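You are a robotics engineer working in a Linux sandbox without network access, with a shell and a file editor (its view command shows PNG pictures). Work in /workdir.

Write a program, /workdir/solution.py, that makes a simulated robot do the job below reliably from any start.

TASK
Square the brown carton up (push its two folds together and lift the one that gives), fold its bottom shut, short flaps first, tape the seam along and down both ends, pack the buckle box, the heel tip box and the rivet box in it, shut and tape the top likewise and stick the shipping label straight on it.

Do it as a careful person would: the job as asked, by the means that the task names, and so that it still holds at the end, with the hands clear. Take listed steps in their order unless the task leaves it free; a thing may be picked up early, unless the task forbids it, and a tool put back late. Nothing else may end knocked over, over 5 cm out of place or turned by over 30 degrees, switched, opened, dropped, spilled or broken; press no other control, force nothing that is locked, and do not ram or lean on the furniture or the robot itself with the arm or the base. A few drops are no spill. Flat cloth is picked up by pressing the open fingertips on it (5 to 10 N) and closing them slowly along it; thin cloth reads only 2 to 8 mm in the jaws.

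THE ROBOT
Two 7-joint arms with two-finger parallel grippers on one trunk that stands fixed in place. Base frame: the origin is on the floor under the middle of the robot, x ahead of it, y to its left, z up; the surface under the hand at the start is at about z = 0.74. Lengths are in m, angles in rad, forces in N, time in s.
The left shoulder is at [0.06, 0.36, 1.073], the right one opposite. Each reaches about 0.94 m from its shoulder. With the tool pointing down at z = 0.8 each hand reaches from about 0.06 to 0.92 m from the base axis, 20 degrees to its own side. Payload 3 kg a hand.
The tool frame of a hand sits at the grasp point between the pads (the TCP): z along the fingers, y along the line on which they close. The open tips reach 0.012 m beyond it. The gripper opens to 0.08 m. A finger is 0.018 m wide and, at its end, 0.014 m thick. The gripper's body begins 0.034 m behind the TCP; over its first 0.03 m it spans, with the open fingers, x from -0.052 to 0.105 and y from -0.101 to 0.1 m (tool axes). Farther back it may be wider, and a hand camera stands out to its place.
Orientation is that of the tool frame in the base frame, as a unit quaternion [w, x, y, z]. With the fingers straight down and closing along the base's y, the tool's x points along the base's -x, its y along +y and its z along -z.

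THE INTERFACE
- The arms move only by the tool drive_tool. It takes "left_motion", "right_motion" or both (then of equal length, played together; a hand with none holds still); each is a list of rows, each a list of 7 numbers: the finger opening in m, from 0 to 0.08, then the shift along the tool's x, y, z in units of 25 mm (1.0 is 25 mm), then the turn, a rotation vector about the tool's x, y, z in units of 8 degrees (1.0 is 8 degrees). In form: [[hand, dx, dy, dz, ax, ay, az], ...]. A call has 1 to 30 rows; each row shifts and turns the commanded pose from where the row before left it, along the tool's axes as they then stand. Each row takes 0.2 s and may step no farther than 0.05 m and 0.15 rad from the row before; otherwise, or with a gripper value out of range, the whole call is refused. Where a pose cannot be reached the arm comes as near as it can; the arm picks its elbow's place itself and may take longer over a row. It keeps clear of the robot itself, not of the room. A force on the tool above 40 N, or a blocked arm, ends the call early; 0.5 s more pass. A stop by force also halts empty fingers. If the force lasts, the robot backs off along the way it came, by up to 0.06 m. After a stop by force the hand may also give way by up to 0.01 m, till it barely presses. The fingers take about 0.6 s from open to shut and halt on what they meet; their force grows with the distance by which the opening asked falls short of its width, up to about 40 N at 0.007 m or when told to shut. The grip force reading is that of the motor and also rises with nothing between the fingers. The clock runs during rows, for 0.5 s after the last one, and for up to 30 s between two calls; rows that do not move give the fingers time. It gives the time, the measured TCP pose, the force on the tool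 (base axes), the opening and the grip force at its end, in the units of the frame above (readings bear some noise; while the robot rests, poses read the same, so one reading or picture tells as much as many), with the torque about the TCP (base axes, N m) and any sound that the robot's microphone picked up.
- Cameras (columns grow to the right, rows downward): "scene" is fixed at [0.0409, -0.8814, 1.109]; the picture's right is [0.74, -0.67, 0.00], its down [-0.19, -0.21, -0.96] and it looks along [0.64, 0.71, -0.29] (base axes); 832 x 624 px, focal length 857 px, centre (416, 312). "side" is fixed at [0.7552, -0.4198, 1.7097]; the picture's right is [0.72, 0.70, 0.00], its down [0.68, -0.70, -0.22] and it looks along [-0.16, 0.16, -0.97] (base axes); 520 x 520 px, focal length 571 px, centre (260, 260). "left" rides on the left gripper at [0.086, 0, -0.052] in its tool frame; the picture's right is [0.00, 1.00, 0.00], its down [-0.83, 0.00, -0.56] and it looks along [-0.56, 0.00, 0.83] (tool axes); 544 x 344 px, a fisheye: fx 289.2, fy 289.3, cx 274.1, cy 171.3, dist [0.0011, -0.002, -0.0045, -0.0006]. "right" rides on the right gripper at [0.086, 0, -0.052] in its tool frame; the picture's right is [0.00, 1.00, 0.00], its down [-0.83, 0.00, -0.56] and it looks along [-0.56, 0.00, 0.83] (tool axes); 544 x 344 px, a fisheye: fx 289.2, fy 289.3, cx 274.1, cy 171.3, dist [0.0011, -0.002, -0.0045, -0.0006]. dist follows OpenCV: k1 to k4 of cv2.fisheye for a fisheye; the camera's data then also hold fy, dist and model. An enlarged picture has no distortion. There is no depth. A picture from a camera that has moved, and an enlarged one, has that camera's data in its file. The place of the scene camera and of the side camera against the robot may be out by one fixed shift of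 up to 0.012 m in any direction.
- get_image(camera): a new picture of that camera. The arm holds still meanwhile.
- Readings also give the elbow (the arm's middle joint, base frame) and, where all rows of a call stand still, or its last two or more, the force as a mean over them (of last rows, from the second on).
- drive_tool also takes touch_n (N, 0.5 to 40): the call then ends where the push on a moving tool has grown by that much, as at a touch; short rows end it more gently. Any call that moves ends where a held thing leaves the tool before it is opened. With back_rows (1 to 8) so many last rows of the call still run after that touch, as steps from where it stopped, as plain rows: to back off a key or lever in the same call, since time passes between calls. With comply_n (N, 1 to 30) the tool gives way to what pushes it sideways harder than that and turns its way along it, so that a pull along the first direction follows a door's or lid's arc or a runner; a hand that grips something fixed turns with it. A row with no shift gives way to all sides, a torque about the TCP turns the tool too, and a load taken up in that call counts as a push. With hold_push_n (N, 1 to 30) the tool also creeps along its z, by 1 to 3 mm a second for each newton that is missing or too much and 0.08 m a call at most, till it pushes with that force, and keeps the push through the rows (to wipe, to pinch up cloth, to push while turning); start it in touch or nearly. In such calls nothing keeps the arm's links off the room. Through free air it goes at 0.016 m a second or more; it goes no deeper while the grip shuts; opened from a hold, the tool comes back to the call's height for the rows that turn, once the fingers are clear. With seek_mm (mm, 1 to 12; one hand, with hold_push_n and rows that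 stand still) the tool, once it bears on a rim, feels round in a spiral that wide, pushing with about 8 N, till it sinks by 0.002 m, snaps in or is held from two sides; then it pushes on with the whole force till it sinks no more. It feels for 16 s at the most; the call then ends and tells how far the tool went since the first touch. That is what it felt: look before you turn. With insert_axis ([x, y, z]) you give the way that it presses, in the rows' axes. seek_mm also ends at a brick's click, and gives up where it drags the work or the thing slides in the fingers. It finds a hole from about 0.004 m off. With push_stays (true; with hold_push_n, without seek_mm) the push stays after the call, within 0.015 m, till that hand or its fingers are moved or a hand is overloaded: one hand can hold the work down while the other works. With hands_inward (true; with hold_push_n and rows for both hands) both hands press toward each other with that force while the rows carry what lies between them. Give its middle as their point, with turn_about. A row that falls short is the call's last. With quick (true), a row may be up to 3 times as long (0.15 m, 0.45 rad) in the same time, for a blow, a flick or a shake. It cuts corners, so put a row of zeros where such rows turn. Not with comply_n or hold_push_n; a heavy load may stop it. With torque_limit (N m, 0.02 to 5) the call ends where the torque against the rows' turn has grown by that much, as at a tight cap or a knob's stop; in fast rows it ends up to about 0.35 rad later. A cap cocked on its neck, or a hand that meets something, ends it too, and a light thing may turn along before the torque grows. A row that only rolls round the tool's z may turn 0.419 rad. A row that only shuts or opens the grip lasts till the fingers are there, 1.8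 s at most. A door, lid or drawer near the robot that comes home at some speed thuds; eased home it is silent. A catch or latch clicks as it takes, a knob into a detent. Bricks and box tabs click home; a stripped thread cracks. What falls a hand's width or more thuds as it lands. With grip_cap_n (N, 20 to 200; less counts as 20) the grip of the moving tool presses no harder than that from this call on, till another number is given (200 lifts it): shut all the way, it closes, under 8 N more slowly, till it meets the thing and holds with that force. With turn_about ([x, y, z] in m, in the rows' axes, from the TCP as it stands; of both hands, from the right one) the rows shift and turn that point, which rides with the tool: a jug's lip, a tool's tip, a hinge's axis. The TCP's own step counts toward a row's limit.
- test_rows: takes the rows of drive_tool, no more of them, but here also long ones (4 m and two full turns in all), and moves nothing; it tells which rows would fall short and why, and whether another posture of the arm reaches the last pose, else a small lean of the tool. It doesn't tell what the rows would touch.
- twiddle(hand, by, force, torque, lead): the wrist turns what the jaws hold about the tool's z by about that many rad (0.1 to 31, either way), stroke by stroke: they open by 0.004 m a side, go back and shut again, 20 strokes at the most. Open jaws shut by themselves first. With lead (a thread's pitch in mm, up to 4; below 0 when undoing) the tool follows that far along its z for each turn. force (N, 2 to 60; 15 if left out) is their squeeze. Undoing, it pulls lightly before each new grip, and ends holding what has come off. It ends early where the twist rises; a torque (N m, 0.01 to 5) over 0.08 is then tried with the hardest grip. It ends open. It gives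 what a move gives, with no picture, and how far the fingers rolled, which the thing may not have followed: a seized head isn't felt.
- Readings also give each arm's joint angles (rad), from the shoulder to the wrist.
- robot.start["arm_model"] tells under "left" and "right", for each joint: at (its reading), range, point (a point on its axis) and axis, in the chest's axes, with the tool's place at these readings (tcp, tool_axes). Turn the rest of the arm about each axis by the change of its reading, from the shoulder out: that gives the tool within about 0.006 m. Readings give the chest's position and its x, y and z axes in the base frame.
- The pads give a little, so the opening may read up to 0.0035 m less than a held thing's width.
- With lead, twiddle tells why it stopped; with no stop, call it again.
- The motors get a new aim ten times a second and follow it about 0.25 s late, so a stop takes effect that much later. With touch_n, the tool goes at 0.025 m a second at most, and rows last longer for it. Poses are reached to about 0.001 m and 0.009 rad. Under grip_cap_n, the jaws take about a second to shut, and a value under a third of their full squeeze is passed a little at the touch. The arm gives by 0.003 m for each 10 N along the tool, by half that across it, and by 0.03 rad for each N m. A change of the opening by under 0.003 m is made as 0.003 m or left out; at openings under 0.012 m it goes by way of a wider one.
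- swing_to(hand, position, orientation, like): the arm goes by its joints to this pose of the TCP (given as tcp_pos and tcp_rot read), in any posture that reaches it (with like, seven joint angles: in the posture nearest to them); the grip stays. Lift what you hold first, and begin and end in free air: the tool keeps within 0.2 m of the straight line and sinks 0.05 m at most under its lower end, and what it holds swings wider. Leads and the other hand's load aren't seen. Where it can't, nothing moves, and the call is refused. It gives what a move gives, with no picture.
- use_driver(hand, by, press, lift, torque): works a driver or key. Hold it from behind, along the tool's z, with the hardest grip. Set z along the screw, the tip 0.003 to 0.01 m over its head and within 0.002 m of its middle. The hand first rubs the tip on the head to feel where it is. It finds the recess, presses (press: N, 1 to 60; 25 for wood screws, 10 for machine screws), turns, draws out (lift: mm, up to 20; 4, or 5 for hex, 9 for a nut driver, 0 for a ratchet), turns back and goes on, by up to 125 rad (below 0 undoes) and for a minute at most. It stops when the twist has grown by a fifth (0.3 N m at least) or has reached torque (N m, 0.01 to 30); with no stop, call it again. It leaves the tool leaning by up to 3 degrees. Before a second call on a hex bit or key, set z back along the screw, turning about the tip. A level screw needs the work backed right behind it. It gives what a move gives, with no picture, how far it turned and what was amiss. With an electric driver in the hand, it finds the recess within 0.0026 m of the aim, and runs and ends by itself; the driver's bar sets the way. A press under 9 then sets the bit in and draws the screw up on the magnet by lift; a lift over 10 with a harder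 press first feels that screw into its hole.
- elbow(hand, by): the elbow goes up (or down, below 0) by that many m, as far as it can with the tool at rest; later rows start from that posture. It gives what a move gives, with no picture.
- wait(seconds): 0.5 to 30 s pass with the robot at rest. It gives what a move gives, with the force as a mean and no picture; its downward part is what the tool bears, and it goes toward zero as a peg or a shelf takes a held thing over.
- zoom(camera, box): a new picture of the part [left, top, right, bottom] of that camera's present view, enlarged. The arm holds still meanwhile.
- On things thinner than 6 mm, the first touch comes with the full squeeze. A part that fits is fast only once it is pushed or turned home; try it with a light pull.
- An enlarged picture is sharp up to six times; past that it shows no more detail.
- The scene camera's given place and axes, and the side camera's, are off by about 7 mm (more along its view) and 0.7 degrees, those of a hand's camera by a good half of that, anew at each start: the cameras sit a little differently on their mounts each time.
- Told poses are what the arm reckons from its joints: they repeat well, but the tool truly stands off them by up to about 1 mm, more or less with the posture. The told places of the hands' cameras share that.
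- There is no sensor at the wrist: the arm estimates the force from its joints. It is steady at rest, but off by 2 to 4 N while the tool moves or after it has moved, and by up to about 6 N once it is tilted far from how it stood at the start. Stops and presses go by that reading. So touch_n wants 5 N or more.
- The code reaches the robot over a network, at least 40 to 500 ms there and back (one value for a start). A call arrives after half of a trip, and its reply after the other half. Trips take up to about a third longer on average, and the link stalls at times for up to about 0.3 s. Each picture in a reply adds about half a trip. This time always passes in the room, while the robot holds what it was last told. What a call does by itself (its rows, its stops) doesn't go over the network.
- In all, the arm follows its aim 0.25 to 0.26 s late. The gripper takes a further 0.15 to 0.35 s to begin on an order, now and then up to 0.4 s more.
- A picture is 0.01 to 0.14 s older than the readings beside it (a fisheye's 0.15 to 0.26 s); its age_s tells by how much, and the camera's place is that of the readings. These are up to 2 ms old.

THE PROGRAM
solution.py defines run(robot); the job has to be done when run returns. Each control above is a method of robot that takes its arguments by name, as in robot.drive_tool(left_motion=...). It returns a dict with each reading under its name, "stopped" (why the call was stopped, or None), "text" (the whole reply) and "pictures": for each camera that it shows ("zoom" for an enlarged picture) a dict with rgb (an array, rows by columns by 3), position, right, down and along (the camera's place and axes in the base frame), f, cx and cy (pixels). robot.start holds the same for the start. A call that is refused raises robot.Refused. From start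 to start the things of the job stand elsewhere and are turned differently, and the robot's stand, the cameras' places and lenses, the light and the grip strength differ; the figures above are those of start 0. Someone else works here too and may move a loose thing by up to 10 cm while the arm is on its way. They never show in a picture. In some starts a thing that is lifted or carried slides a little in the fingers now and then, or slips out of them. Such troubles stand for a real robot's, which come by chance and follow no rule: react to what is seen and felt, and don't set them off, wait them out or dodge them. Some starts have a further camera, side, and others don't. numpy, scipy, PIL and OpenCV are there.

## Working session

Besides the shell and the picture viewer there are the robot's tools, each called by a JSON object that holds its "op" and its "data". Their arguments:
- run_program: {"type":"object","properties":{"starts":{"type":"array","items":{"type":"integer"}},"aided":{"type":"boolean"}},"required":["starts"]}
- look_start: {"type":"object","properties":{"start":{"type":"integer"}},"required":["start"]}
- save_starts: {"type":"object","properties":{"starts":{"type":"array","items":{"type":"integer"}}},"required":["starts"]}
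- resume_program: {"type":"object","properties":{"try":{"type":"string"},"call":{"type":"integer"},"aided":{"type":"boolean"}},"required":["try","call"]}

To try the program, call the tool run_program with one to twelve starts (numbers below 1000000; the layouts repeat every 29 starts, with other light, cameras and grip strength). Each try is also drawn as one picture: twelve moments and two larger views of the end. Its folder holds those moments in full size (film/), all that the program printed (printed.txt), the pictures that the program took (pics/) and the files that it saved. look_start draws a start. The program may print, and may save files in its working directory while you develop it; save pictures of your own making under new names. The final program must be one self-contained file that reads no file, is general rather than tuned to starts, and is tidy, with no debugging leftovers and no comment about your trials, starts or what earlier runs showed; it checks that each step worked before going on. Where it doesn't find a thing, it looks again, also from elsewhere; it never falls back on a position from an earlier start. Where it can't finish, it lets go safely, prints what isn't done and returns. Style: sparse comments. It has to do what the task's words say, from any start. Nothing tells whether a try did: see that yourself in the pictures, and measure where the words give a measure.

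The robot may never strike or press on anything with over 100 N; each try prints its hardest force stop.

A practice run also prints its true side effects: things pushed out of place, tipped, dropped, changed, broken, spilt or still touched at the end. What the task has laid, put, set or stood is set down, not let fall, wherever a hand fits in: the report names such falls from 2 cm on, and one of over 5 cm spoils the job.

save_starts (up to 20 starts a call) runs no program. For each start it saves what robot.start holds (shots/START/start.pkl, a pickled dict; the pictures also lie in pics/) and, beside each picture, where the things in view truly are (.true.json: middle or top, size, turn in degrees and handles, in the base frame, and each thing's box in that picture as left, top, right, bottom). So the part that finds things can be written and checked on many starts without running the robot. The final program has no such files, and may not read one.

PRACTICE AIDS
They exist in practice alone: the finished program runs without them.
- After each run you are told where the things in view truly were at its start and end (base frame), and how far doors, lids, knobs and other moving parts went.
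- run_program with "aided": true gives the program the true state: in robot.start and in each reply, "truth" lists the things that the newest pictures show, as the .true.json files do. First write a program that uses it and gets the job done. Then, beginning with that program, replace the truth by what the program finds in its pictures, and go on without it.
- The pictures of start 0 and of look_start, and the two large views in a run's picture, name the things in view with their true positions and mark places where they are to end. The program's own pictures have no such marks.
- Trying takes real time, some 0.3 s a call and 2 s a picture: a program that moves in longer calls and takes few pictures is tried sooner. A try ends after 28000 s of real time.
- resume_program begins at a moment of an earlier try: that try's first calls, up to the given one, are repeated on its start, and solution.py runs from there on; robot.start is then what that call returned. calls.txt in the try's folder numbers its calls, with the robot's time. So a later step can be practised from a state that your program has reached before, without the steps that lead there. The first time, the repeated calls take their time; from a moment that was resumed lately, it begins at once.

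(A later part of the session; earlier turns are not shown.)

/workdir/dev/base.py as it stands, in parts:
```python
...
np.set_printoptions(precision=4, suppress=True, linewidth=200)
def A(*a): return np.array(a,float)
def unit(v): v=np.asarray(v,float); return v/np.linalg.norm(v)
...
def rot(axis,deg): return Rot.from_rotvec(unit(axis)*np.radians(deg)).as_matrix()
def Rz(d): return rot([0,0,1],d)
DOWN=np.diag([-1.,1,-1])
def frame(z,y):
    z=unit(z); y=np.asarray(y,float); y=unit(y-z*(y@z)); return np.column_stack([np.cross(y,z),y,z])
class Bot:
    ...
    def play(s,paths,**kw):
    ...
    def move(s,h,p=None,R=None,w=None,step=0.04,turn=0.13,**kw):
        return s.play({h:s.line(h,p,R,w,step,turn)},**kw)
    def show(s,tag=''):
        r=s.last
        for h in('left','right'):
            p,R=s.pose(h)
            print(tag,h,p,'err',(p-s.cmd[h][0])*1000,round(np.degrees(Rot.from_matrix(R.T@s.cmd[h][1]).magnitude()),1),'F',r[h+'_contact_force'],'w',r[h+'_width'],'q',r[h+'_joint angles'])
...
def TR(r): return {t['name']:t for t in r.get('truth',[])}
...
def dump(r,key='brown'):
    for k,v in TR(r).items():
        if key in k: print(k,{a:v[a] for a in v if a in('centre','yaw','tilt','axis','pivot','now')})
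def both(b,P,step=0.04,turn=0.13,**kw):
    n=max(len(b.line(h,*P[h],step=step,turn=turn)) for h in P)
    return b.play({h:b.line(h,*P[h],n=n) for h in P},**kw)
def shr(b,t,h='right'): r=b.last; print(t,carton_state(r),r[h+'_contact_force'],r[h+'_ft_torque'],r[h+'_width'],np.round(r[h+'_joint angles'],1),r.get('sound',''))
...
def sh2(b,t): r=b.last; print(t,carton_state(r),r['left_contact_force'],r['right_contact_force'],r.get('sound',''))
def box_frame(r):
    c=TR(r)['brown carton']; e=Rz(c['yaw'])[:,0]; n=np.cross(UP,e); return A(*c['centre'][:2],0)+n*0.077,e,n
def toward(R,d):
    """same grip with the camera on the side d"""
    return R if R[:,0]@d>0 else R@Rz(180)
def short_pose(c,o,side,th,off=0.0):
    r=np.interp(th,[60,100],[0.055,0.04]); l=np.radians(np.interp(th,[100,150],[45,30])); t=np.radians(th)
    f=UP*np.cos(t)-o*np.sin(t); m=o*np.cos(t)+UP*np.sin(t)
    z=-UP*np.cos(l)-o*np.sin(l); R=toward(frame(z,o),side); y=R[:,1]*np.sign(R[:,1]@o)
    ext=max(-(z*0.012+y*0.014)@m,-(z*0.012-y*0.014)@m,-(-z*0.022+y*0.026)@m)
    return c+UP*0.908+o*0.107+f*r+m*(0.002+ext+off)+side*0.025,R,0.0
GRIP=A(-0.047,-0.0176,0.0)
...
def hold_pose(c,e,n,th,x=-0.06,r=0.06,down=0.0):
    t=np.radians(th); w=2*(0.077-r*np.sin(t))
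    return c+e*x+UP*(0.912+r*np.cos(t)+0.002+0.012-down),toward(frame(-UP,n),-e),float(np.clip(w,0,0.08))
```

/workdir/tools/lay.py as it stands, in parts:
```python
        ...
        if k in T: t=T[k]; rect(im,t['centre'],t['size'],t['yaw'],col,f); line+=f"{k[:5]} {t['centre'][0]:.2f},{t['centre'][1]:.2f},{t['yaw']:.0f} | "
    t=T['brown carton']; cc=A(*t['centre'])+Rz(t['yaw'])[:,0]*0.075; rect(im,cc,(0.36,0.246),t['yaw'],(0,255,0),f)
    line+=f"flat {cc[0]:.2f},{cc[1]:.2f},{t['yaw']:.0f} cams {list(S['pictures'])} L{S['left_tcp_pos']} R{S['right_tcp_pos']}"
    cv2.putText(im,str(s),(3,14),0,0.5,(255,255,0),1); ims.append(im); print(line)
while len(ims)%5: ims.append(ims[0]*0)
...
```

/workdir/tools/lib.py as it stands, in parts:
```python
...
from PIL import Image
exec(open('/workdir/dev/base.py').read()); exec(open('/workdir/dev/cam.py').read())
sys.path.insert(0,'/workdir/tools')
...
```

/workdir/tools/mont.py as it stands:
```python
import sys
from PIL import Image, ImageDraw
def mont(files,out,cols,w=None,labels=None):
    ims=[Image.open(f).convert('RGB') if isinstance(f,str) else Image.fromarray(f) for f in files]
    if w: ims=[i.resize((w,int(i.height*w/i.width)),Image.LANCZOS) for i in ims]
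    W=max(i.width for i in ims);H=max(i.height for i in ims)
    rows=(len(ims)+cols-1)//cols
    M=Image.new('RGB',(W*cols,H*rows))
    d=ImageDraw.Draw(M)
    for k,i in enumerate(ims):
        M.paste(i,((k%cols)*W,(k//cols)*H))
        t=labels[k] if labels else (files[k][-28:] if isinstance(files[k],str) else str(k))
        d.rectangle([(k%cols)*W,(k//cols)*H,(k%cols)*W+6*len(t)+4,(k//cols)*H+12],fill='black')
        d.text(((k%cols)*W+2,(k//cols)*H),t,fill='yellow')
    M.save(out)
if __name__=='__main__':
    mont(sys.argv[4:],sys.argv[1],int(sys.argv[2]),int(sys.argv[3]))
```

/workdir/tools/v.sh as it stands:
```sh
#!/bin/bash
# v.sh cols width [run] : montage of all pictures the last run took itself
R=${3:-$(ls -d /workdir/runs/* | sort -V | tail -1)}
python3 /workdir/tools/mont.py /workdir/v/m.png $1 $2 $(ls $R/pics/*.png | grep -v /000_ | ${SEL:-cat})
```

View /workdir/v/m.png

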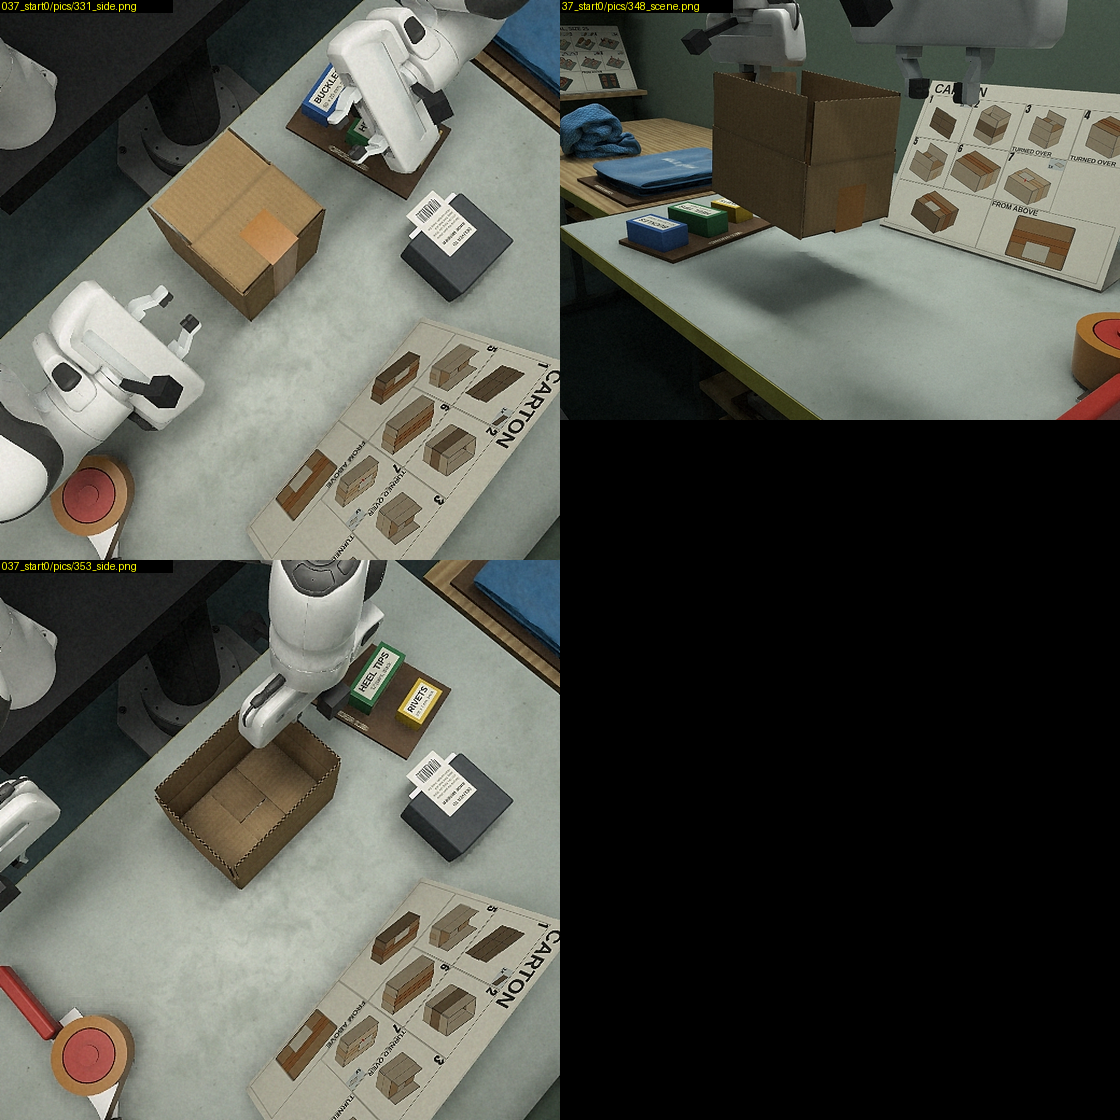

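```bash
cd /workdir; python3 - <<'EOF'
s=open('tools/lay.py').read()
s=s.replace("    t=T['brown carton']; cc=","    t=T.get('brown carton',dict(centre=[0,0,0],yaw=0)); cc=")
s=s.replace(" cams {list(S['pictures'])} L{S['left_tcp_pos']} R{S['right_tcp_pos']}","")
s=s.replace("print(line)","s>24 and print(line)")
open('tools/lay.py','w').write(s)
EOF
python3 tools/lay.py | cut -c1-250
```

```text
25 order 0.54,0.11,7 | shipp 0.73,0.08,-77 | red t 0.60,-0.54,-18 | flat 0.60,-0.24,-57
26 order 0.59,0.03,42 | shipp 0.78,-0.06,-90 | flat 0.07,0.00,0
27 order 0.61,0.03,109 | shipp 0.79,0.03,-115 | flat 0.68,-0.34,-83
28 order 0.55,0.16,129 | shipp 0.73,-0.02,-83 | flat 0.60,-0.27,-91
```

View /workdir/v/m.png

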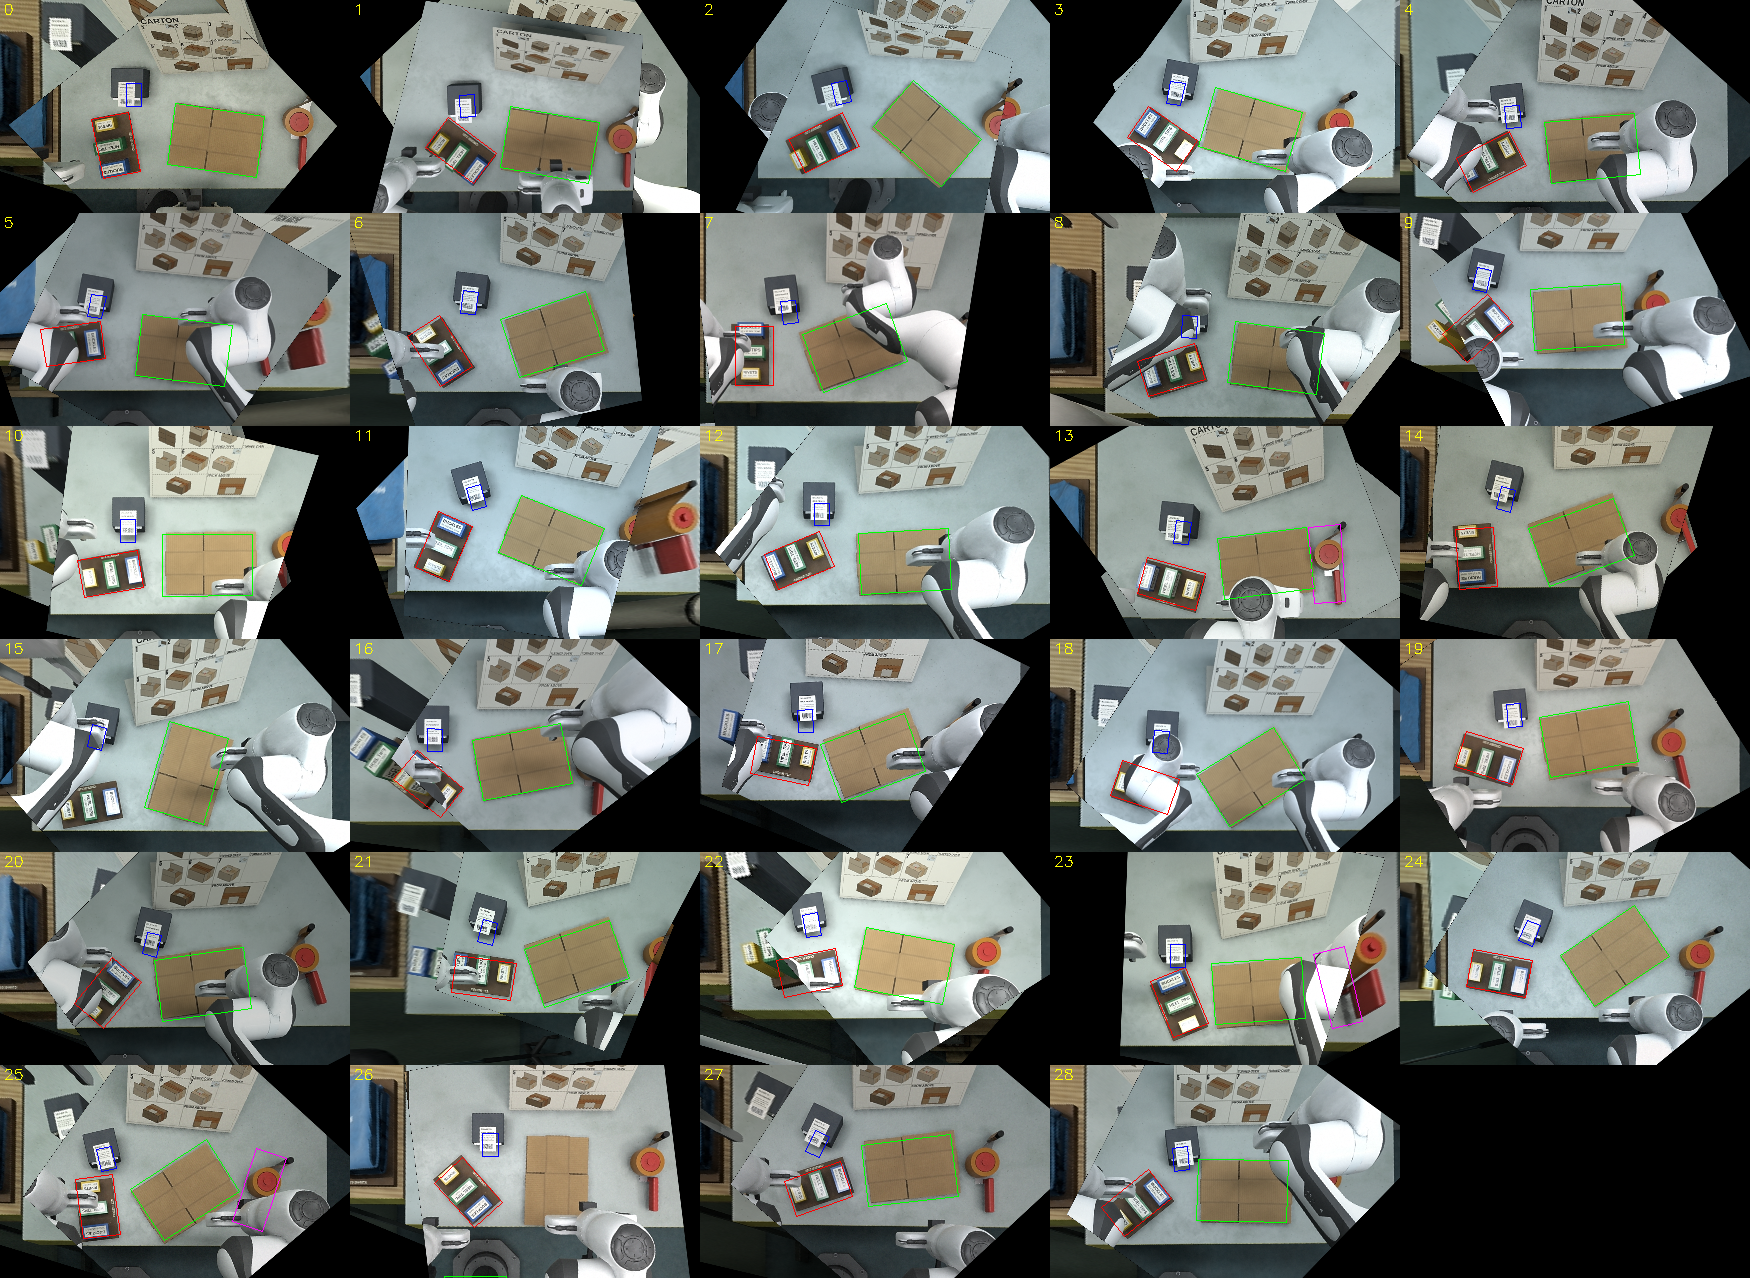

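```bash
cd /workdir; sed -n '/^def run/,$p' runs/027_start0/solution.py; echo ----; sed -n '/^def run/,$p' runs/028_start0/solution.py; echo ----; sed -n '/^def run/,$p' runs/029_start0/solution.py; echo ----; sed -n '/^def run/,$p' runs/030_start0/solution.py
```

```text
def run(robot):
    b=Bot(robot); b.w['right']=0.03
    def sh(t): sh2(b,t)
    p,R=b.cmd['right']; g=p-UP*0.079
    b.move('right',g,step=0.02); b.move('right',w=0.0); b.move('right',g+UP*0.015,step=0.005)
    c=A(0.537,-0.2685,g[2]+0.015); c2=A(0.53,-0.22,c[2]); Z=Rz(-45)
    b.move('right',c2+Z@(g+UP*0.015-c),Z@R,turn=0.1); b.move('right',b.cmd['right'][0]-UP*0.015,step=0.004); shr(b,'set')
    b.move('right',w=0.03); b.move('right',b.cmd['right'][0]+UP*0.1)
    c,e,n=box_frame(robot.get_image(camera='side')); print(c,e)
    N={'left':-e,'right':e}
    def pose(h,t,off=0): return short_pose(c,N[h],-n,t,off)
    both(b,{h:(pose(h,0,0.04)[0]+UP*0.08,*pose(h,0)[1:]) for h in N}); b.show()
    both(b,{h:pose(h,0,0.015) for h in N}); sh('near')
    def arc(a0,a1):
        b.play({h:[pose(h,t) for t in np.linspace(a0,a1,int(abs(a1-a0)/4)+2)[1:]] for h in N}); sh(a1)
    arc(-10,60); arc(60,115); b.show(); b.last=robot.wait(seconds=8); arc(115,50)
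    both(b,{h:(b.cmd[h][0]+UP*0.08+N[h]*0.1,b.cmd[h][1],0.03) for h in N}); sh('free')
    c,e,n=box_frame(robot.get_image(camera='side')); print(c,e)
    R=toward(frame(-UP,e),-n); P=c-n*0.035+UP*(0.908+0.012-0.001)
    H=c+n*0.077+UP*0.912; RL=toward(frame(e,n),UP); g=UP*0.055-e*0.097
    swing(b,'left',H+g-e*0.06+UP*0.03,RL); b.show()
    b.move('right',P+UP*0.13,R,0.08); b.move('right',P+UP*0.045); b.move('right',P,step=0.005); sh('hold')
    c,e,n=box_frame(robot.get_image(camera='side')); print(c,e)
    H=c+n*0.077+UP*0.912; RL=toward(frame(e,n),UP); g=UP*0.055-e*0.097
    b.move('left',H+g-e*0.04,RL,0.03); b.move('left',H+g,step=0.01); b.move('left',w=0.0,grip_cap_n=40); b.move('left'); shr(b,'pinch','left')
    robot.get_image(camera='scene')
    for a0,a1 in((0,10),(10,20),(20,40),(40,55),(55,65)):
        b.play({'left':[(H+rot(e,t)@g,rot(e,t)@RL,0.0) for t in np.linspace(a0,a1,int((a1-a0)/3)+2)[1:]]}); sh(a1); print('    ',b.last['left_ft_torque'],b.last['left_width'])
    robot.get_image(camera='scene'); b.show()
    b.move('right',P+UP*0.04-n*0.01,step=0.005); sh('let go'); b.move('right',P+UP*0.13-n*0.01); sh('up')
    robot.get_image(camera='scene'); robot.get_image(camera='side')
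----
def run(robot):
    b=Bot(robot)
    def sh(t): sh2(b,t)
    c,e,n=box_frame(robot.get_image(camera='side')); print(c,e); b.show()
    R=toward(frame(-UP,e),-n); P=c-n*0.035+UP*(0.908+0.012-0.001)
    H=c+n*0.077+UP*0.912; RL=toward(frame(e,n),UP); g=UP*0.055-e*0.097
    swing(b,'left',H+g-e*0.06+UP*0.03,RL,[0.7,0.5,0.6,2.1,-2,1.6,-0.6]); b.show()
    b.move('right',P+UP*0.13,R,0.08); b.move('right',P+UP*0.045); b.move('right',P,step=0.005); sh('hold')
    c,e,n=box_frame(robot.get_image(camera='side')); print(c,e)
    H=c+n*0.077+UP*0.912; RL=toward(frame(e,n),UP); g=UP*0.055-e*0.097
    b.move('left',H+g-e*0.04,RL,0.03); b.move('left',H+g,step=0.01); b.move('left',w=0.0,grip_cap_n=40); b.move('left'); shr(b,'pinch','left')
    robot.get_image(camera='scene')
    for a0,a1 in((0,10),(10,20),(20,40),(40,55),(55,65)):
        b.play({'left':[(H+rot(e,t)@g,rot(e,t)@RL,0.0) for t in np.linspace(a0,a1,int((a1-a0)/3)+2)[1:]]}); sh(a1); print('    ',b.last['left_ft_torque'],b.last['left_width'])
    robot.get_image(camera='scene'); b.show()
    b.move('right',P+UP*0.04-n*0.01,step=0.005); sh('let go'); b.move('right',P+UP*0.13-n*0.01); sh('up')
    robot.get_image(camera='scene'); robot.get_image(camera='side')
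----
def run(robot):
    b=Bot(robot)
    def sh(t): sh2(b,t)
    c,e,n=box_frame(robot.get_image(camera='side')); print(c,e)
    R=toward(frame(-UP,e),-n); P=c-n*0.04+UP*(0.908+0.012-0.001)
    H=c+n*0.077+UP*0.912; RL=toward(frame(e,n),UP); g=UP*0.055-e*0.097
    swing(b,'left',H+g-e*0.06+UP*0.12+n*0.05,RL,[0.7,0.5,0.6,2.1,-2,1.6,-0.6]); sh('swung')
    b.move('left',H+g-e*0.06+UP*0.12,RL,0.03); b.move('left',H+g-e*0.06); sh('left')
    b.move('right',P+UP*0.13,R,0.08); b.move('right',P+UP*0.045); b.move('right',P,step=0.005); sh('hold')
    b.move('left',H+g,step=0.01); b.move('left',w=0.0,grip_cap_n=40); b.move('left'); sh('pinch')
    def roll(a0,a1):
        b.play({'left':[(H+rot(e,t)@g,rot(e,t)@RL,0.0) for t in np.linspace(a0,a1,int((a1-a0)/3)+2)[1:]]}); sh(a1)
    roll(0,20); roll(20,40)
    b.move('right',P+UP*0.04,step=0.01); sh('let go'); b.move('right',P+UP*0.13); sh('up')
    roll(40,55); roll(55,68)
    H2=c-n*0.077+UP*0.912
    def pose(t,off=0): return flap_pose(H2,-n,t,0.062,45,off,0.04)
    p,R,w=pose(0,0.04); b.move('right',p+UP*0.08,R,w); b.move('right',*pose(0,0.015))
    def arc(a0,a1):
        b.play({'right':[pose(t) for t in np.linspace(a0,a1,int(abs(a1-a0)/3)+2)[1:]]}); sh(a1)
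    arc(-10,10); arc(10,30); arc(30,60); arc(60,90); robot.get_image(camera='scene')
    b.last=robot.wait(seconds=5)
    b.move('left',w=0.02); b.move('left',b.cmd['left'][0]-e*0.04,step=0.01); sh('left out')
    arc(90,40); b.move('right',b.cmd['right'][0]+UP*0.1-n*0.12); sh('right out')
    b.move('left',b.cmd['left'][0]+UP*0.12)
    c,e,n=box_frame(robot.get_image(camera='side')); print(c,e)
    p,R,w=hold_pose(c,e,n,30); swing(b,'left',p+UP*0.1,R); b.show()
    b.move('left',p+UP*0.02,R,w)
    for a0,a1 in((30,50),(50,70),(70,90)):
        b.play({'left':[hold_pose(c,e,n,t) for t in np.linspace(a0,a1,7)[1:]]}); sh(a1)
    b.move('left',*hold_pose(c,e,n,90,down=0.003)); sh('press')
    robot.get_image(camera='scene'); robot.get_image(camera='side')
    G=A(0.58,-0.684,0.769); Rg=Rz(-4); R=Rg@DOWN
    b.move('right',G+Rg@GRIP+UP*0.15,R,0.06); b.move('right',G+Rg@GRIP)
    b.move('right',w=0.0,grip_cap_n=200); b.move('right'); b.move('right',b.cmd['right'][0]+UP*0.03,step=0.005)
    b.move('right',b.cmd['right'][0]+UP*0.25,step=0.02); gun_truth(b)
    P=c+e*(0.107+0.04)+UP*0.86
    b.move('right',*gpose(P+UP*0.1-n*0.15,-e,100),step=0.02,turn=0.08); b.show()
    b.move('right',*gpose(P+UP*0.1,-e,100),step=0.02); b.move('right',*gpose(P,-e,100),step=0.02); shg(b,'ready'); b.show()
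    robot.get_image(camera='scene'); robot.get_image(camera='side')
----
def run(robot):
    b=Bot(robot); b.w['left']=0.0; b.w['right']=0.04
    def sh(t): sh2(b,t)
    c,e,n=A(0.525,-0.25,0),A(1,0,0),A(0,1,0)
    H=c+n*0.077+UP*0.912; RL=toward(frame(e,n),UP); g=UP*0.055-e*0.097
    def roll(a0,a1):
        b.play({'left':[(H+rot(e,t)@g,rot(e,t)@RL,0.0) for t in np.linspace(a0,a1,int(abs(a1-a0)/3)+2)[1:]]}); sh(a1)
    H2=c-n*0.077+UP*0.912
    def pose(t,off=0): return flap_pose(H2,-n,t,0.062,45,off,0.04)
    def arc(a0,a1):
        b.play({'right':[pose(t) for t in np.linspace(a0,a1,int(abs(a1-a0)/3)+2)[1:]]}); sh(a1)
    arc(90,40); b.move('right',b.cmd['right'][0]+UP*0.1-n*0.15); sh('right out')
    roll(68,40); b.move('left',w=0.025); sh('open')
    for dx in(0,-0.02,-0.04,-0.06):
        p,R=b.cmd['left']; r=robot.test_rows(left_motion=b.rows('left',[(p+e*dx,R,0.025)]+[(p+e*dx+UP*0.03*k,R,0.025) for k in range(1,6)])); print(dx,r['text'][:400])
    b.move('left',b.cmd['left'][0]+rot(e,40)@UP*0.04-e*0.01,step=0.01); sh('left out')
    b.move('left',b.cmd['left'][0]+UP*0.04)
    c,e,n=box_frame(robot.get_image(camera='side')); print(c,e)
    p,R,w=hold_pose(c,e,n,30); swing(b,'left',p+UP*0.1,R); b.show(); sh('swung')
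    b.move('left',p+UP*0.02,R,w)
    for a0,a1 in((30,50),(50,70),(70,90)):
        b.play({'left':[hold_pose(c,e,n,t) for t in np.linspace(a0,a1,7)[1:]]}); sh(a1)
    b.move('left',*hold_pose(c,e,n,90,down=0.003)); sh('press')
    robot.get_image(camera='scene'); robot.get_image(camera='side')
    G=A(0.58,-0.684,0.769); Rg=Rz(-4); R=Rg@DOWN
    b.move('right',G+Rg@GRIP+UP*0.15,R,0.06); b.move('right',G+Rg@GRIP)
    b.move('right',w=0.0,grip_cap_n=200); b.move('right'); b.move('right',b.cmd['right'][0]+UP*0.03,step=0.005)
    b.move('right',b.cmd['right'][0]+UP*0.25,step=0.02); gun_truth(b)
    P=c+e*(0.107+0.04)+UP*0.86
    b.move('right',*gpose(P+UP*0.1-n*0.15,-e,100),step=0.02,turn=0.08); b.show()
    b.move('right',*gpose(P+UP*0.1,-e,100),step=0.02); b.move('right',*gpose(P,-e,100),step=0.02); shg(b,'ready'); b.show()
    robot.get_image(camera='scene'); robot.get_image(camera='side')
```

```bash
cd /workdir; for r in 031 033 035 036; do sed -n '/^def run/,$p' runs/${r}_start0/solution.py; echo ----; done
```

```text
def run(robot):
    b=Bot(robot); b.w['left']=0.035; b.w['right']=0.0
    c,e,n=A(0.551,-0.259,0),A(1,0,0),A(0,1,0)
    off=A(0.001,-0.002,0.003)
    def go(x,z,al=100,step=0.005,tag=None): b.move('right',*gpose(c+e*x+UP*z+off,-e,al),step=step,turn=0.05); shg(b,f'{x:.4f},{z:.3f}')
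    sc=robot.get_image(camera='scene')['pictures']['scene']
    go(0.128,0.865)
    for x in(0.121,0.118,0.115,0.112): go(x,0.865)
    for z in(0.875,0.89,0.905): go(0.112,z)
    zoom_at(robot,'scene',c+e*0.11+UP*0.92,0.08,sc)
    for a in(20,45,70,90):
        go(0.1085-0.008+0.012*np.cos(np.radians(a)),0.914-0.006+0.012*np.sin(np.radians(a)))
    zoom_at(robot,'scene',c+e*0.11+UP*0.92,0.08,sc)
    for x in(0.08,0.06,0.04): go(x,0.92)
    zoom_at(robot,'scene',c+e*0.08+UP*0.92,0.08,sc); robot.get_image(camera='side'); dump(b.last,'tape')
----
def run(robot):
    b=Bot(robot); b.w['left']=0.035; b.w['right']=0.0
    c,e,n=A(0.549,-0.259,0),A(1,0,0),A(0,1,0)
    off=A(0.001,-0.002,0.003)
    def go(x,z,al=100,step=0.005): 
        P0=go.P; a0=go.a; P=c+e*x+UP*z+off; k=int(max(np.linalg.norm(P-P0)/step,abs(al-a0)/3))+1
        b.play({'right':[gpose(P0+(P-P0)*i/k,-e,a0+(al-a0)*i/k) for i in range(1,k+1)]}); go.P,go.a=P,al; shg(b,f'{x:.4f},{z:.3f},{al}')
    go.P=roller(b)+A(0.001,-0.002,0.003); go.a=100
    sc=robot.get_image(camera='scene')['pictures']['scene']
    go(0.04,0.922)
    p,R=b.cmd['left']; b.move('left',p+UP*0.03,step=0.01); b.move('left',p+UP*0.05+n*0.2); shg(b,'left off')
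    go(-0.02,0.922,75); go(-0.085,0.922,42)
    P=c+e*0.02+n*0.035+UP*0.926
    b.move('left',P+UP*0.05+n*0.12,toward(frame(-UP,e),n),0.05); b.move('left',P+UP*0.03); b.move('left',P-UP*0.003,step=0.005); shg(b,'left on')
    go(-0.108,0.922,42); go(-0.118,0.919,42); go(-0.122,0.912,42); go(-0.120,0.903,42)
    for z in(0.895,0.88,0.865): go(-0.1165,z,42)
    b.show()
    b.move('left',w=0.05)
    zoom_at(robot,'scene',c-e*0.11+UP*0.88,0.08,sc)
    for al in(46,50,54,58,62): go(-0.1175,0.865,al)
    zoom_at(robot,'scene',c-e*0.11+UP*0.88,0.08,sc)
    go(-0.13,0.865,62); go(-0.16,0.875,62)
    zoom_at(robot,'scene',c-e*0.11+UP*0.88,0.08,sc)
    go(-0.16,0.97,75)
    zoom_at(robot,'scene',c-e*0.11+UP*0.9,0.12,sc)
----
def run(robot):
    b=Bot(robot); b.w['left']=0.05; b.w['right']=0.0
    c,e,n=A(0.549,-0.259,0),A(1,0,0),A(0,1,0)
    off=A(0.001,-0.002,0.003)
    def go(x,z,al=100,step=0.005): 
        P0=go.P; a0=go.a; P=c+e*x+UP*z+off; k=int(max(np.linalg.norm(P-P0)/step,abs(al-a0)/3))+1
        b.play({'right':[gpose(P0+(P-P0)*i/k,-e,a0+(al-a0)*i/k) for i in range(1,k+1)]}); go.P,go.a=P,al; shg(b,f'{x:.4f},{z:.3f},{al}')
        0 and print([l for l in b.last['text'].split('\n') if not l.startswith(('left_','right_','chest','clock'))])
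    go.P=roller(b)+A(0.001,-0.002,0.003); go.a=42
    sc=robot.get_image(camera='scene')['pictures']['scene']
    go(-0.122,0.865,42)
    p,R=b.pose('left'); b.move('left',p+UP*0.01); b.move('left',p+UP*0.01+e*0.02+n*0.01,toward(frame(-UP,n),-e)@Rz(0),0.03) if 0 else None
    b.move('left',p+UP*0.01+e*0.035+n*0.025); b.move('left',p-UP*0.003+e*0.035+n*0.025,step=0.005)
    for al in(42,46,50,54,58,62):
        go(-0.1175,0.865,al); zoom_at(robot,'scene',c-e*0.115+UP*0.875,0.04,sc)
----
def run(robot):
    b=Bot(robot); b.w['left']=0.05; b.w['right']=0.0
    def sh(t): sh2(b,t)
    c,e,n=A(0.554,-0.261,0),A(1,0,0),A(0,1,0)
    b.move('right',*gpose(c-e*0.14+UP*0.87,-e,60),step=0.01); b.move('right',*gpose(c-e*0.14+UP*0.88-n*0.15,-e,60),step=0.02)
    b.move('left',b.cmd['left'][0]+UP*0.03,step=0.01); b.move('left',b.cmd['left'][0]+UP*0.08+n*0.12)
    G=A(0.58,-0.684,0.769); Rg=Rz(-4); R=Rg@DOWN
    b.move('right',*gpose(c-e*0.05+UP*0.92-n*0.25,-e,60),step=0.02)
    b.move('right',G+Rg@GRIP+UP*0.2,R,step=0.02,turn=0.08); b.move('right',G+Rg@GRIP+UP*0.02,step=0.02); b.move('right',G+Rg@GRIP,step=0.004); gun_truth(b)
    b.move('right',w=0.05); b.move('right',G+Rg@GRIP+UP*0.25)
    c,e,n=box_frame(robot.get_image(camera='side')); print(c,e); gun_truth(b)
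    S={'left':1,'right':-1}
    def clamp(P,half,t): return {h:(P+n*s*(half+0.012),rot(n,t-45)@toward(frame(-n*s,e),UP),0.04) for h,s in S.items()}
    P=c-e*0.03+UP*0.879
    for h,like in(('left',[0.1,0.7,0.5,1.8,1.8,1,0.6]),('right',[-0.2,0.5,-0.2,2,1.4,1.8,0.6])):
        p,R,w=clamp(P+UP*0.13,0.14,0)[h]; swing(b,h,p,R,like)
    b.show(); sh('swung')
    both(b,clamp(P+UP*0.05,0.10,0)); both(b,clamp(P,0.10,0)); both(b,clamp(P,0.0795,0),step=0.005); sh('touch')
    both(b,clamp(P,0.075,0)); sh('clamp'); robot.get_image(camera='scene')
    P1=A(0.575,P[1],0.96)
    both(b,clamp(P+UP*0.02,0.075,0),step=0.005); sh('lift'); both(b,clamp(P1,0.075,0),step=0.015); sh('lift')
    for t in(30,60,90): both(b,clamp(P1,0.075,t),turn=0.08); sh(t)
    robot.get_image(camera='scene')
    P2=A(0.575,P[1],0.8785); both(b,clamp(P2+UP*0.015,0.075,90),step=0.015); both(b,clamp(P2,0.075,90),step=0.004); sh('down')
    both(b,clamp(P2,0.10,90),step=0.006); sh('free'); b.show(); both(b,clamp(P2+UP*0.13,0.14,90))
    robot.get_image(camera='scene'); dump(robot.get_image(camera='side'),'top flap')
----
```

```bash
cd /workdir; python3 - <<'EOF'
s=open('dev/base.py').read()
s=s.replace("return c+UP*0.908+o*0.107","return c+UP*(0.908+DZ[0])+o*0.107").replace("UP*(0.912+r*np.cos(t)+0.002","UP*(0.912+DZ[0]+r*np.cos(t)+0.002")
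s=s.replace("return A(*c['centre'][:2],0)+n*0.077,e,n","return A(*c['centre'][:2],0)+n*0.077*(-1 if DZ[0] else 1),e,n")
s=s.replace("def A(*a)","DZ=[0.0]\ndef A(*a)")
open('dev/base.py','w').write(s)
EOF
cat > dev/e1.py <<'EOF'
def run(robot):
    b=Bot(robot); b.w['left']=0.075; b.w['right']=0.04; DZ[0]=-0.0735
    X,Y=A(1,0,0),A(0,1,0)
    def sh(t): sh2(b,t)
    r=robot.get_image(camera='side'); T=TR(r); c,e,n=box_frame(r); print(c,e,n)
    for name,p,dy in(('heel tip box',A(0.522,0.048,0.784),0.056),('rivet box',A(0.604,0.064,0.778),-0.056)):
        Rb=toward(frame(-UP,Rz(101)[:,1]),-X+0.3*Y)
        b.move('left',p+UP*0.22,Rb,0.075); b.move('left',p+UP*0.03); b.move('left',p,step=0.01); shr(b,'open','left'); b.move('left',w=0.0,grip_cap_n=20); b.move('left'); shr(b,'grip','left')
        b.move('left',p+UP*0.2,step=0.025); shr(b,'lifted','left')
        b.move('left',c+Y*dy+UP*0.98,DOWN); b.move('left',c+Y*dy+UP*0.892,step=0.015); shr(b,'in','left')
        b.move('left',w=b.last['left_width']+0.008); shr(b,'drop','left'); b.move('left',c+Y*dy+UP*1.0)
    r=robot.get_image(camera='left'); dump(r,'box')
    c,e,n=box_frame(r); print(c,e)
    N={'left':-e,'right':e}
    def pose(h,t,off=0): return short_pose(c,N[h],-n,t,off)
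    b.move('left',A(0.5,0.0,1.05))
    both(b,{h:(pose(h,0,0.04)[0]+UP*0.08,*pose(h,0)[1:]) for h in N}); b.show()
    both(b,{h:pose(h,0,0.015) for h in N}); sh('near')
    def arc(a0,a1):
        b.play({h:[pose(h,t) for t in np.linspace(a0,a1,int(abs(a1-a0)/4)+2)[1:]] for h in N}); sh(a1)
    arc(-10,60); arc(60,115); b.show(); b.last=robot.wait(seconds=8); arc(115,50)
    both(b,{h:(b.cmd[h][0]+UP*0.08+N[h]*0.1,b.cmd[h][1],0.03) for h in N}); sh('free')
    b.move('left',A(0.5,0.1,1.05),DOWN)
    r=robot.get_image(camera='side'); c,e,n=box_frame(r); print(c,e); dump(r,'box')
    # drag-turn by the far long flap
    g=c+X*0.077+UP*0.8915; R=toward(frame(-UP,X),-Y)
    b.move('right',g+UP*0.08,R,0.03); b.show(); b.move('right',g,step=0.02); b.move('right',w=0.0,grip_cap_n=200); b.move('right'); shr(b,'pinch')
    for a in(-15,-30,-60,-90):
        b.move('right',c+Rz(a)@(g-c)+UP*0.002,Rz(a)@R,turn=0.07); shr(b,a)
    b.move('right',w=0.03); b.move('right',b.cmd['right'][0]+UP*0.1); shr(b,'up')
    robot.get_image(camera='side')
EOF
cat dev/base.py dev/cam.py dev/e1.py > solution.py; tail -3 runs/038_start0/calls.txt
```

```text
302 598.6 s drive_tool
303 600.3 s drive_tool
304 600.5 s get_image
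```

{"op": "resume_program", "data": {"try": "038_start0", "call": 304, "aided": true}}

```text
start 0: the program crashed; ended at 636 s after 18 calls; force stops 0; side effects: ct rivets is still touched; picture: runs/039_start0/film.png
truly, at the start (base frame, m): brown carton middle [0.55, -0.288, 0.742], turned -98.0 degrees; buckle box middle [0.436, 0.031, 0.766], turned 101.0 degrees; brown carton inside top [0.509, -0.282, 0.818], turned -98.0 degrees; heel tip box middle [0.522, 0.048, 0.767], turned 101.0 degrees; rivet box middle [0.604, 0.064, 0.764], turned 101.0 degrees; shipping label middle [0.722, -0.034, 0.815], turned -91.0 degrees; brown carton front bottom flap middle [0.465, -0.275, 0.742], turned to 0.0 degrees (shut 90.0, open 0.0); brown carton left bottom flap middle [0.473, -0.246, 0.748], turned to 0.0 degrees (shut 90.0, open 0.0); brown carton back bottom flap middle [0.444, -0.424, 0.751], turned to 0.0 degrees (shut 90.0, open 0.0); brown carton right bottom flap middle [0.443, -0.454, 0.744], turned to -0.0 degrees (shut 90.0, open 0.0); brown carton left wall middle [0.555, -0.258, 0.748], turned to 2.0 degrees (shut 90.0, open 0.0); brown carton back wall middle [0.529, -0.436, 0.751], turned to 178.0 degrees (shut 90.0, open 0.0); brown carton right wall middle [0.525, -0.466, 0.744], turned to 2.0 degrees (shut 90.0, open 0.0); order board middle [0.521, 0.038, 0.744], turned 11.0 degrees; brown carton left top flap middle [0.636, -0.269, 0.748], turned to 0.0 degrees (shut 90.0, open 0.0); brown carton front top flap middle [0.636, -0.3, 0.742], turned to 0.0 degrees (shut 90.0, open 0.0)
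truly, at the end (base frame, m): brown carton middle [0.608, -0.251, 0.79], turned -90.0 degrees; buckle box middle [0.53, -0.25, 0.762], turned 180.0 degrees; brown carton inside top [0.531, -0.251, 0.748], turned -90.0 degrees; heel tip box middle [0.533, -0.194, 0.766], turned -180.0 degrees; rivet box middle [0.535, -0.282, 0.964], turned 175.0 degrees; shipping label middle [0.722, -0.034, 0.815], turned -91.0 degrees; brown carton front top flap middle [0.607, -0.251, 0.876], turned to 0.8 degrees (shut 90.0, open 0.0); brown carton right top flap middle [0.531, -0.358, 0.872], turned to 0.1 degrees (shut 90.0, open 0.0); brown carton back top flap middle [0.454, -0.251, 0.876], turned to 0.3 degrees (shut 90.0, open 0.0); brown carton left top flap middle [0.531, -0.143, 0.872], turned to -1.5 degrees (shut 90.0, open 0.0); brown carton right wall middle [0.53, -0.358, 0.79], turned to 89.8 degrees (shut 90.0, open 0.0); brown carton back wall middle [0.454, -0.251, 0.79], turned to 90.2 degrees (shut 90.0, open 0.0); brown carton left wall middle [0.531, -0.144, 0.79], turned to 89.8 degrees (shut 90.0, open 0.0); brown carton right bottom flap middle [0.531, -0.32, 0.745], turned to 89.7 degrees (shut 90.0, open 0.0); brown carton front bottom flap middle [0.57, -0.251, 0.742], turned to 90.0 degrees (shut 90.0, open 0.0); brown carton back bottom flap middle [0.492, -0.251, 0.742], turned to 90.0 degrees (shut 90.0, open 0.0)
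truly, parts that move: brown carton front bottom flap turns from 90 (shut) to 0 (open) degrees: 0 at the start, 0 to 90 on the way, 90 at the end; brown carton left bottom flap turns from 90 (shut) to 0 (open) degrees: 0 at the start, 0 to 89.7 on the way, 89.7 at the end; brown carton back bottom flap turns from 90 (shut) to 0 (open) degrees: 0 at the start, 0 to 90 on the way, 90 at the end; brown carton right bottom flap turns from 90 (shut) to 0 (open) degrees: -0 at the start, -0 to 89.7 on the way, 89.7 at the end; brown carton left wall turns from 90 (shut) to 0 (open) degrees: 2 at the start, 2 to 89.8 on the way, 89.8 at the end; brown carton back wall turns from 90 (shut) to 0 (open) degrees: 178 at the start, 90.2 to 178 on the way, 90.2 at the end; brown carton right wall turns from 90 (shut) to 0 (open) degrees: 2 at the start, 2 to 89.8 on the way, 89.8 at the end; brown carton left top flap turns from 90 (shut) to 0 (open) degrees: 0 at the start, -1.6 to 0 on the way, -1.5 at the end
 -0.251, 0.79] yaw-90.0 tilt90 rw89.8 | B: l89.7 | T: l0.0 r0.1 f0.8 b0.3  [0.3, 1.3, -1.9] [-0.17, 0.04, -0.17] 0.0473 [ 0.1  0.1  0.5  2.1 -0.1  0.9 -0.7] 
in C[0.608, -0.251, 0.79] yaw-90.0 tilt90 lw89.8 | B: l89.7 r89.7 f89.9 b89.9 | T: l0.0 r0.1 f0.8 b0.3  [1.2, 0.9, -1.9] [-0.26, 0.12, -0.18] 0.0473 [ 0.6  0.8  0.3  1.4 -0.3  1.   1. ] 
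drop C[0.608, -0.251, 0.79] yaw-90.0 tilt90 lw89.8 | B: l89.7 r89.7 f90.0 b90.0 | T: l-1.6 r0.1 f0.8 b0.3  [1.4, 0.4, -0.4] [-0.16, 0.2, -0.13] 0.0549 [ 0.6  0.8  0.3  1.4 -0.3  1.   1. ] 
open C[0.608, -0.251, 0.79] yaw-90.0 tilt90 rw89.8 | B: l89.7 f90.0 b90.0 | T: l-1.5 r0.1 f0.8  [1.4, 1.6, -1.5] [-0.07, 0.16, 0.11] 0.0752 [ 0.2  0.7  0.3  1.9 -0.4  0.6 -0.6] 
grip C[0.608, -0.251, 0.79] yaw-90.0 tilt90 rw89.8 | B: l89.7 f90.0 b90.0 | T: l-1.5 r0.1 f0.8  [1.3, 1.3, -1.5] [-0.04, 0.12, 0.11] 0.0444 [ 0.2  0.7  0.3  1.9 -0.4  0.6 -0.6] 
lifted C[0.608, -0.251, 0.79] yaw-90.0 tilt90 rw89.8 | B: l89.7 | T: l-1.5 r0.1 f0.8 b0.3  [1.2, 2.0, -2.9] [-0.13, 0.17, -0.05] 0.0444 [ 0.1  0.3  0.5  1.9 -0.2  0.9 -0.7] 
SHORT left [ 0.5338 -0.2823  0.9775] err [ 2.8 24.7 -2.5] 4.8 F [1.7, 1.3, -2.0] w 0.0444 q [0.857, 1.129, 0.257, 0.538, -0.237, 1.489, 0.904]
SHORT right [ 0.4499 -0.5501  1.0501] err [ 0.   0.1 -0.1] 0.0 F [-0.2, -0.2, -0.3] w 0.0399 q [-0.148, -0.333, -0.291, 2.47, -0.117, 0.995, -0.361]
Traceback (most recent call last):
  File "solution.py", line 171, in run
    b.move('left',c+Y*dy+UP*0.98,DOWN); b.move('left',c+Y*dy+UP*0.892,step=0.015); shr(b,'in','left')
    ~~~~~~^^^^^^^^^^^^^^^^^^^^^^^^^^^^
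  File "solution.py", line 50, in move
    return s.play({h:s.line(h,p,R,w,step,turn)},**kw)
           ~~~~~~^^^^^^^^^^^^^^^^^^^^^^^^^^^^^^^^^^^^
  File "solution.py", line 47, in play
    s.show('SHORT'); raise RuntimeError(f'{h} fell short {e:.3f} {a:.2f} '+r['text'][:300])
                     ^^^^^^^^^^^^^^^^^^^^^^^^^^^^^^^^^^^^^^^^^^^^^^^^^^^^^^^^^^^^^^^^^^^^^^
RuntimeError: left fell short 0.025 0.08 clock: 636.2
left_tcp_pos: [0.5338, -0.2823, 0.9775]
left_tcp_rot: [0.003, 0.042, 0.999, 0.002]
left_contact_force: [1.7, 1.3, -2.0]
left_ft_torque: [-0.04, 0.21, -0.01]
left_width: 0.0444
left_grasp_force: 17.7
left_joint angles: [0.857, 1.129, 0.257, 0.538, -0.237, 1.489, 0.904]
left_elbow: [0.254
```

```bash
cd /workdir; tools/v.sh 3 500
```

```text
(no output)
```

```bash
cd /workdir
python3 - <<'EOF'
s=open('/workdir/dev/e1.py').read()
i=s.index("    for name,p,dy"); j=s.index("    r=robot.get_image(camera='left')")
s=s[:i]+"""    b.w['left']=0.0; R=rot(X,-15)@DOWN; print(R[:,2])
    b.move('left',c-Y*0.05+UP*0.98,R); b.move('left',c-Y*0.062+UP*0.902,step=0.015); shr(b,'in','left')
    b.move('left',w=b.last['left_width']+0.008); shr(b,'drop','left'); b.move('left',c-Y*0.03+UP*1.0)
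"""+s[j:]
open('/workdir/dev/e1.py','w').write(s)
EOF
cat dev/base.py dev/cam.py dev/e1.py > solution.py; tail -3 runs/039_start0/calls.txt
```

```text
320 630.6 s drive_tool
321 632.9 s drive_tool
322 636.2 s drive_tool
```

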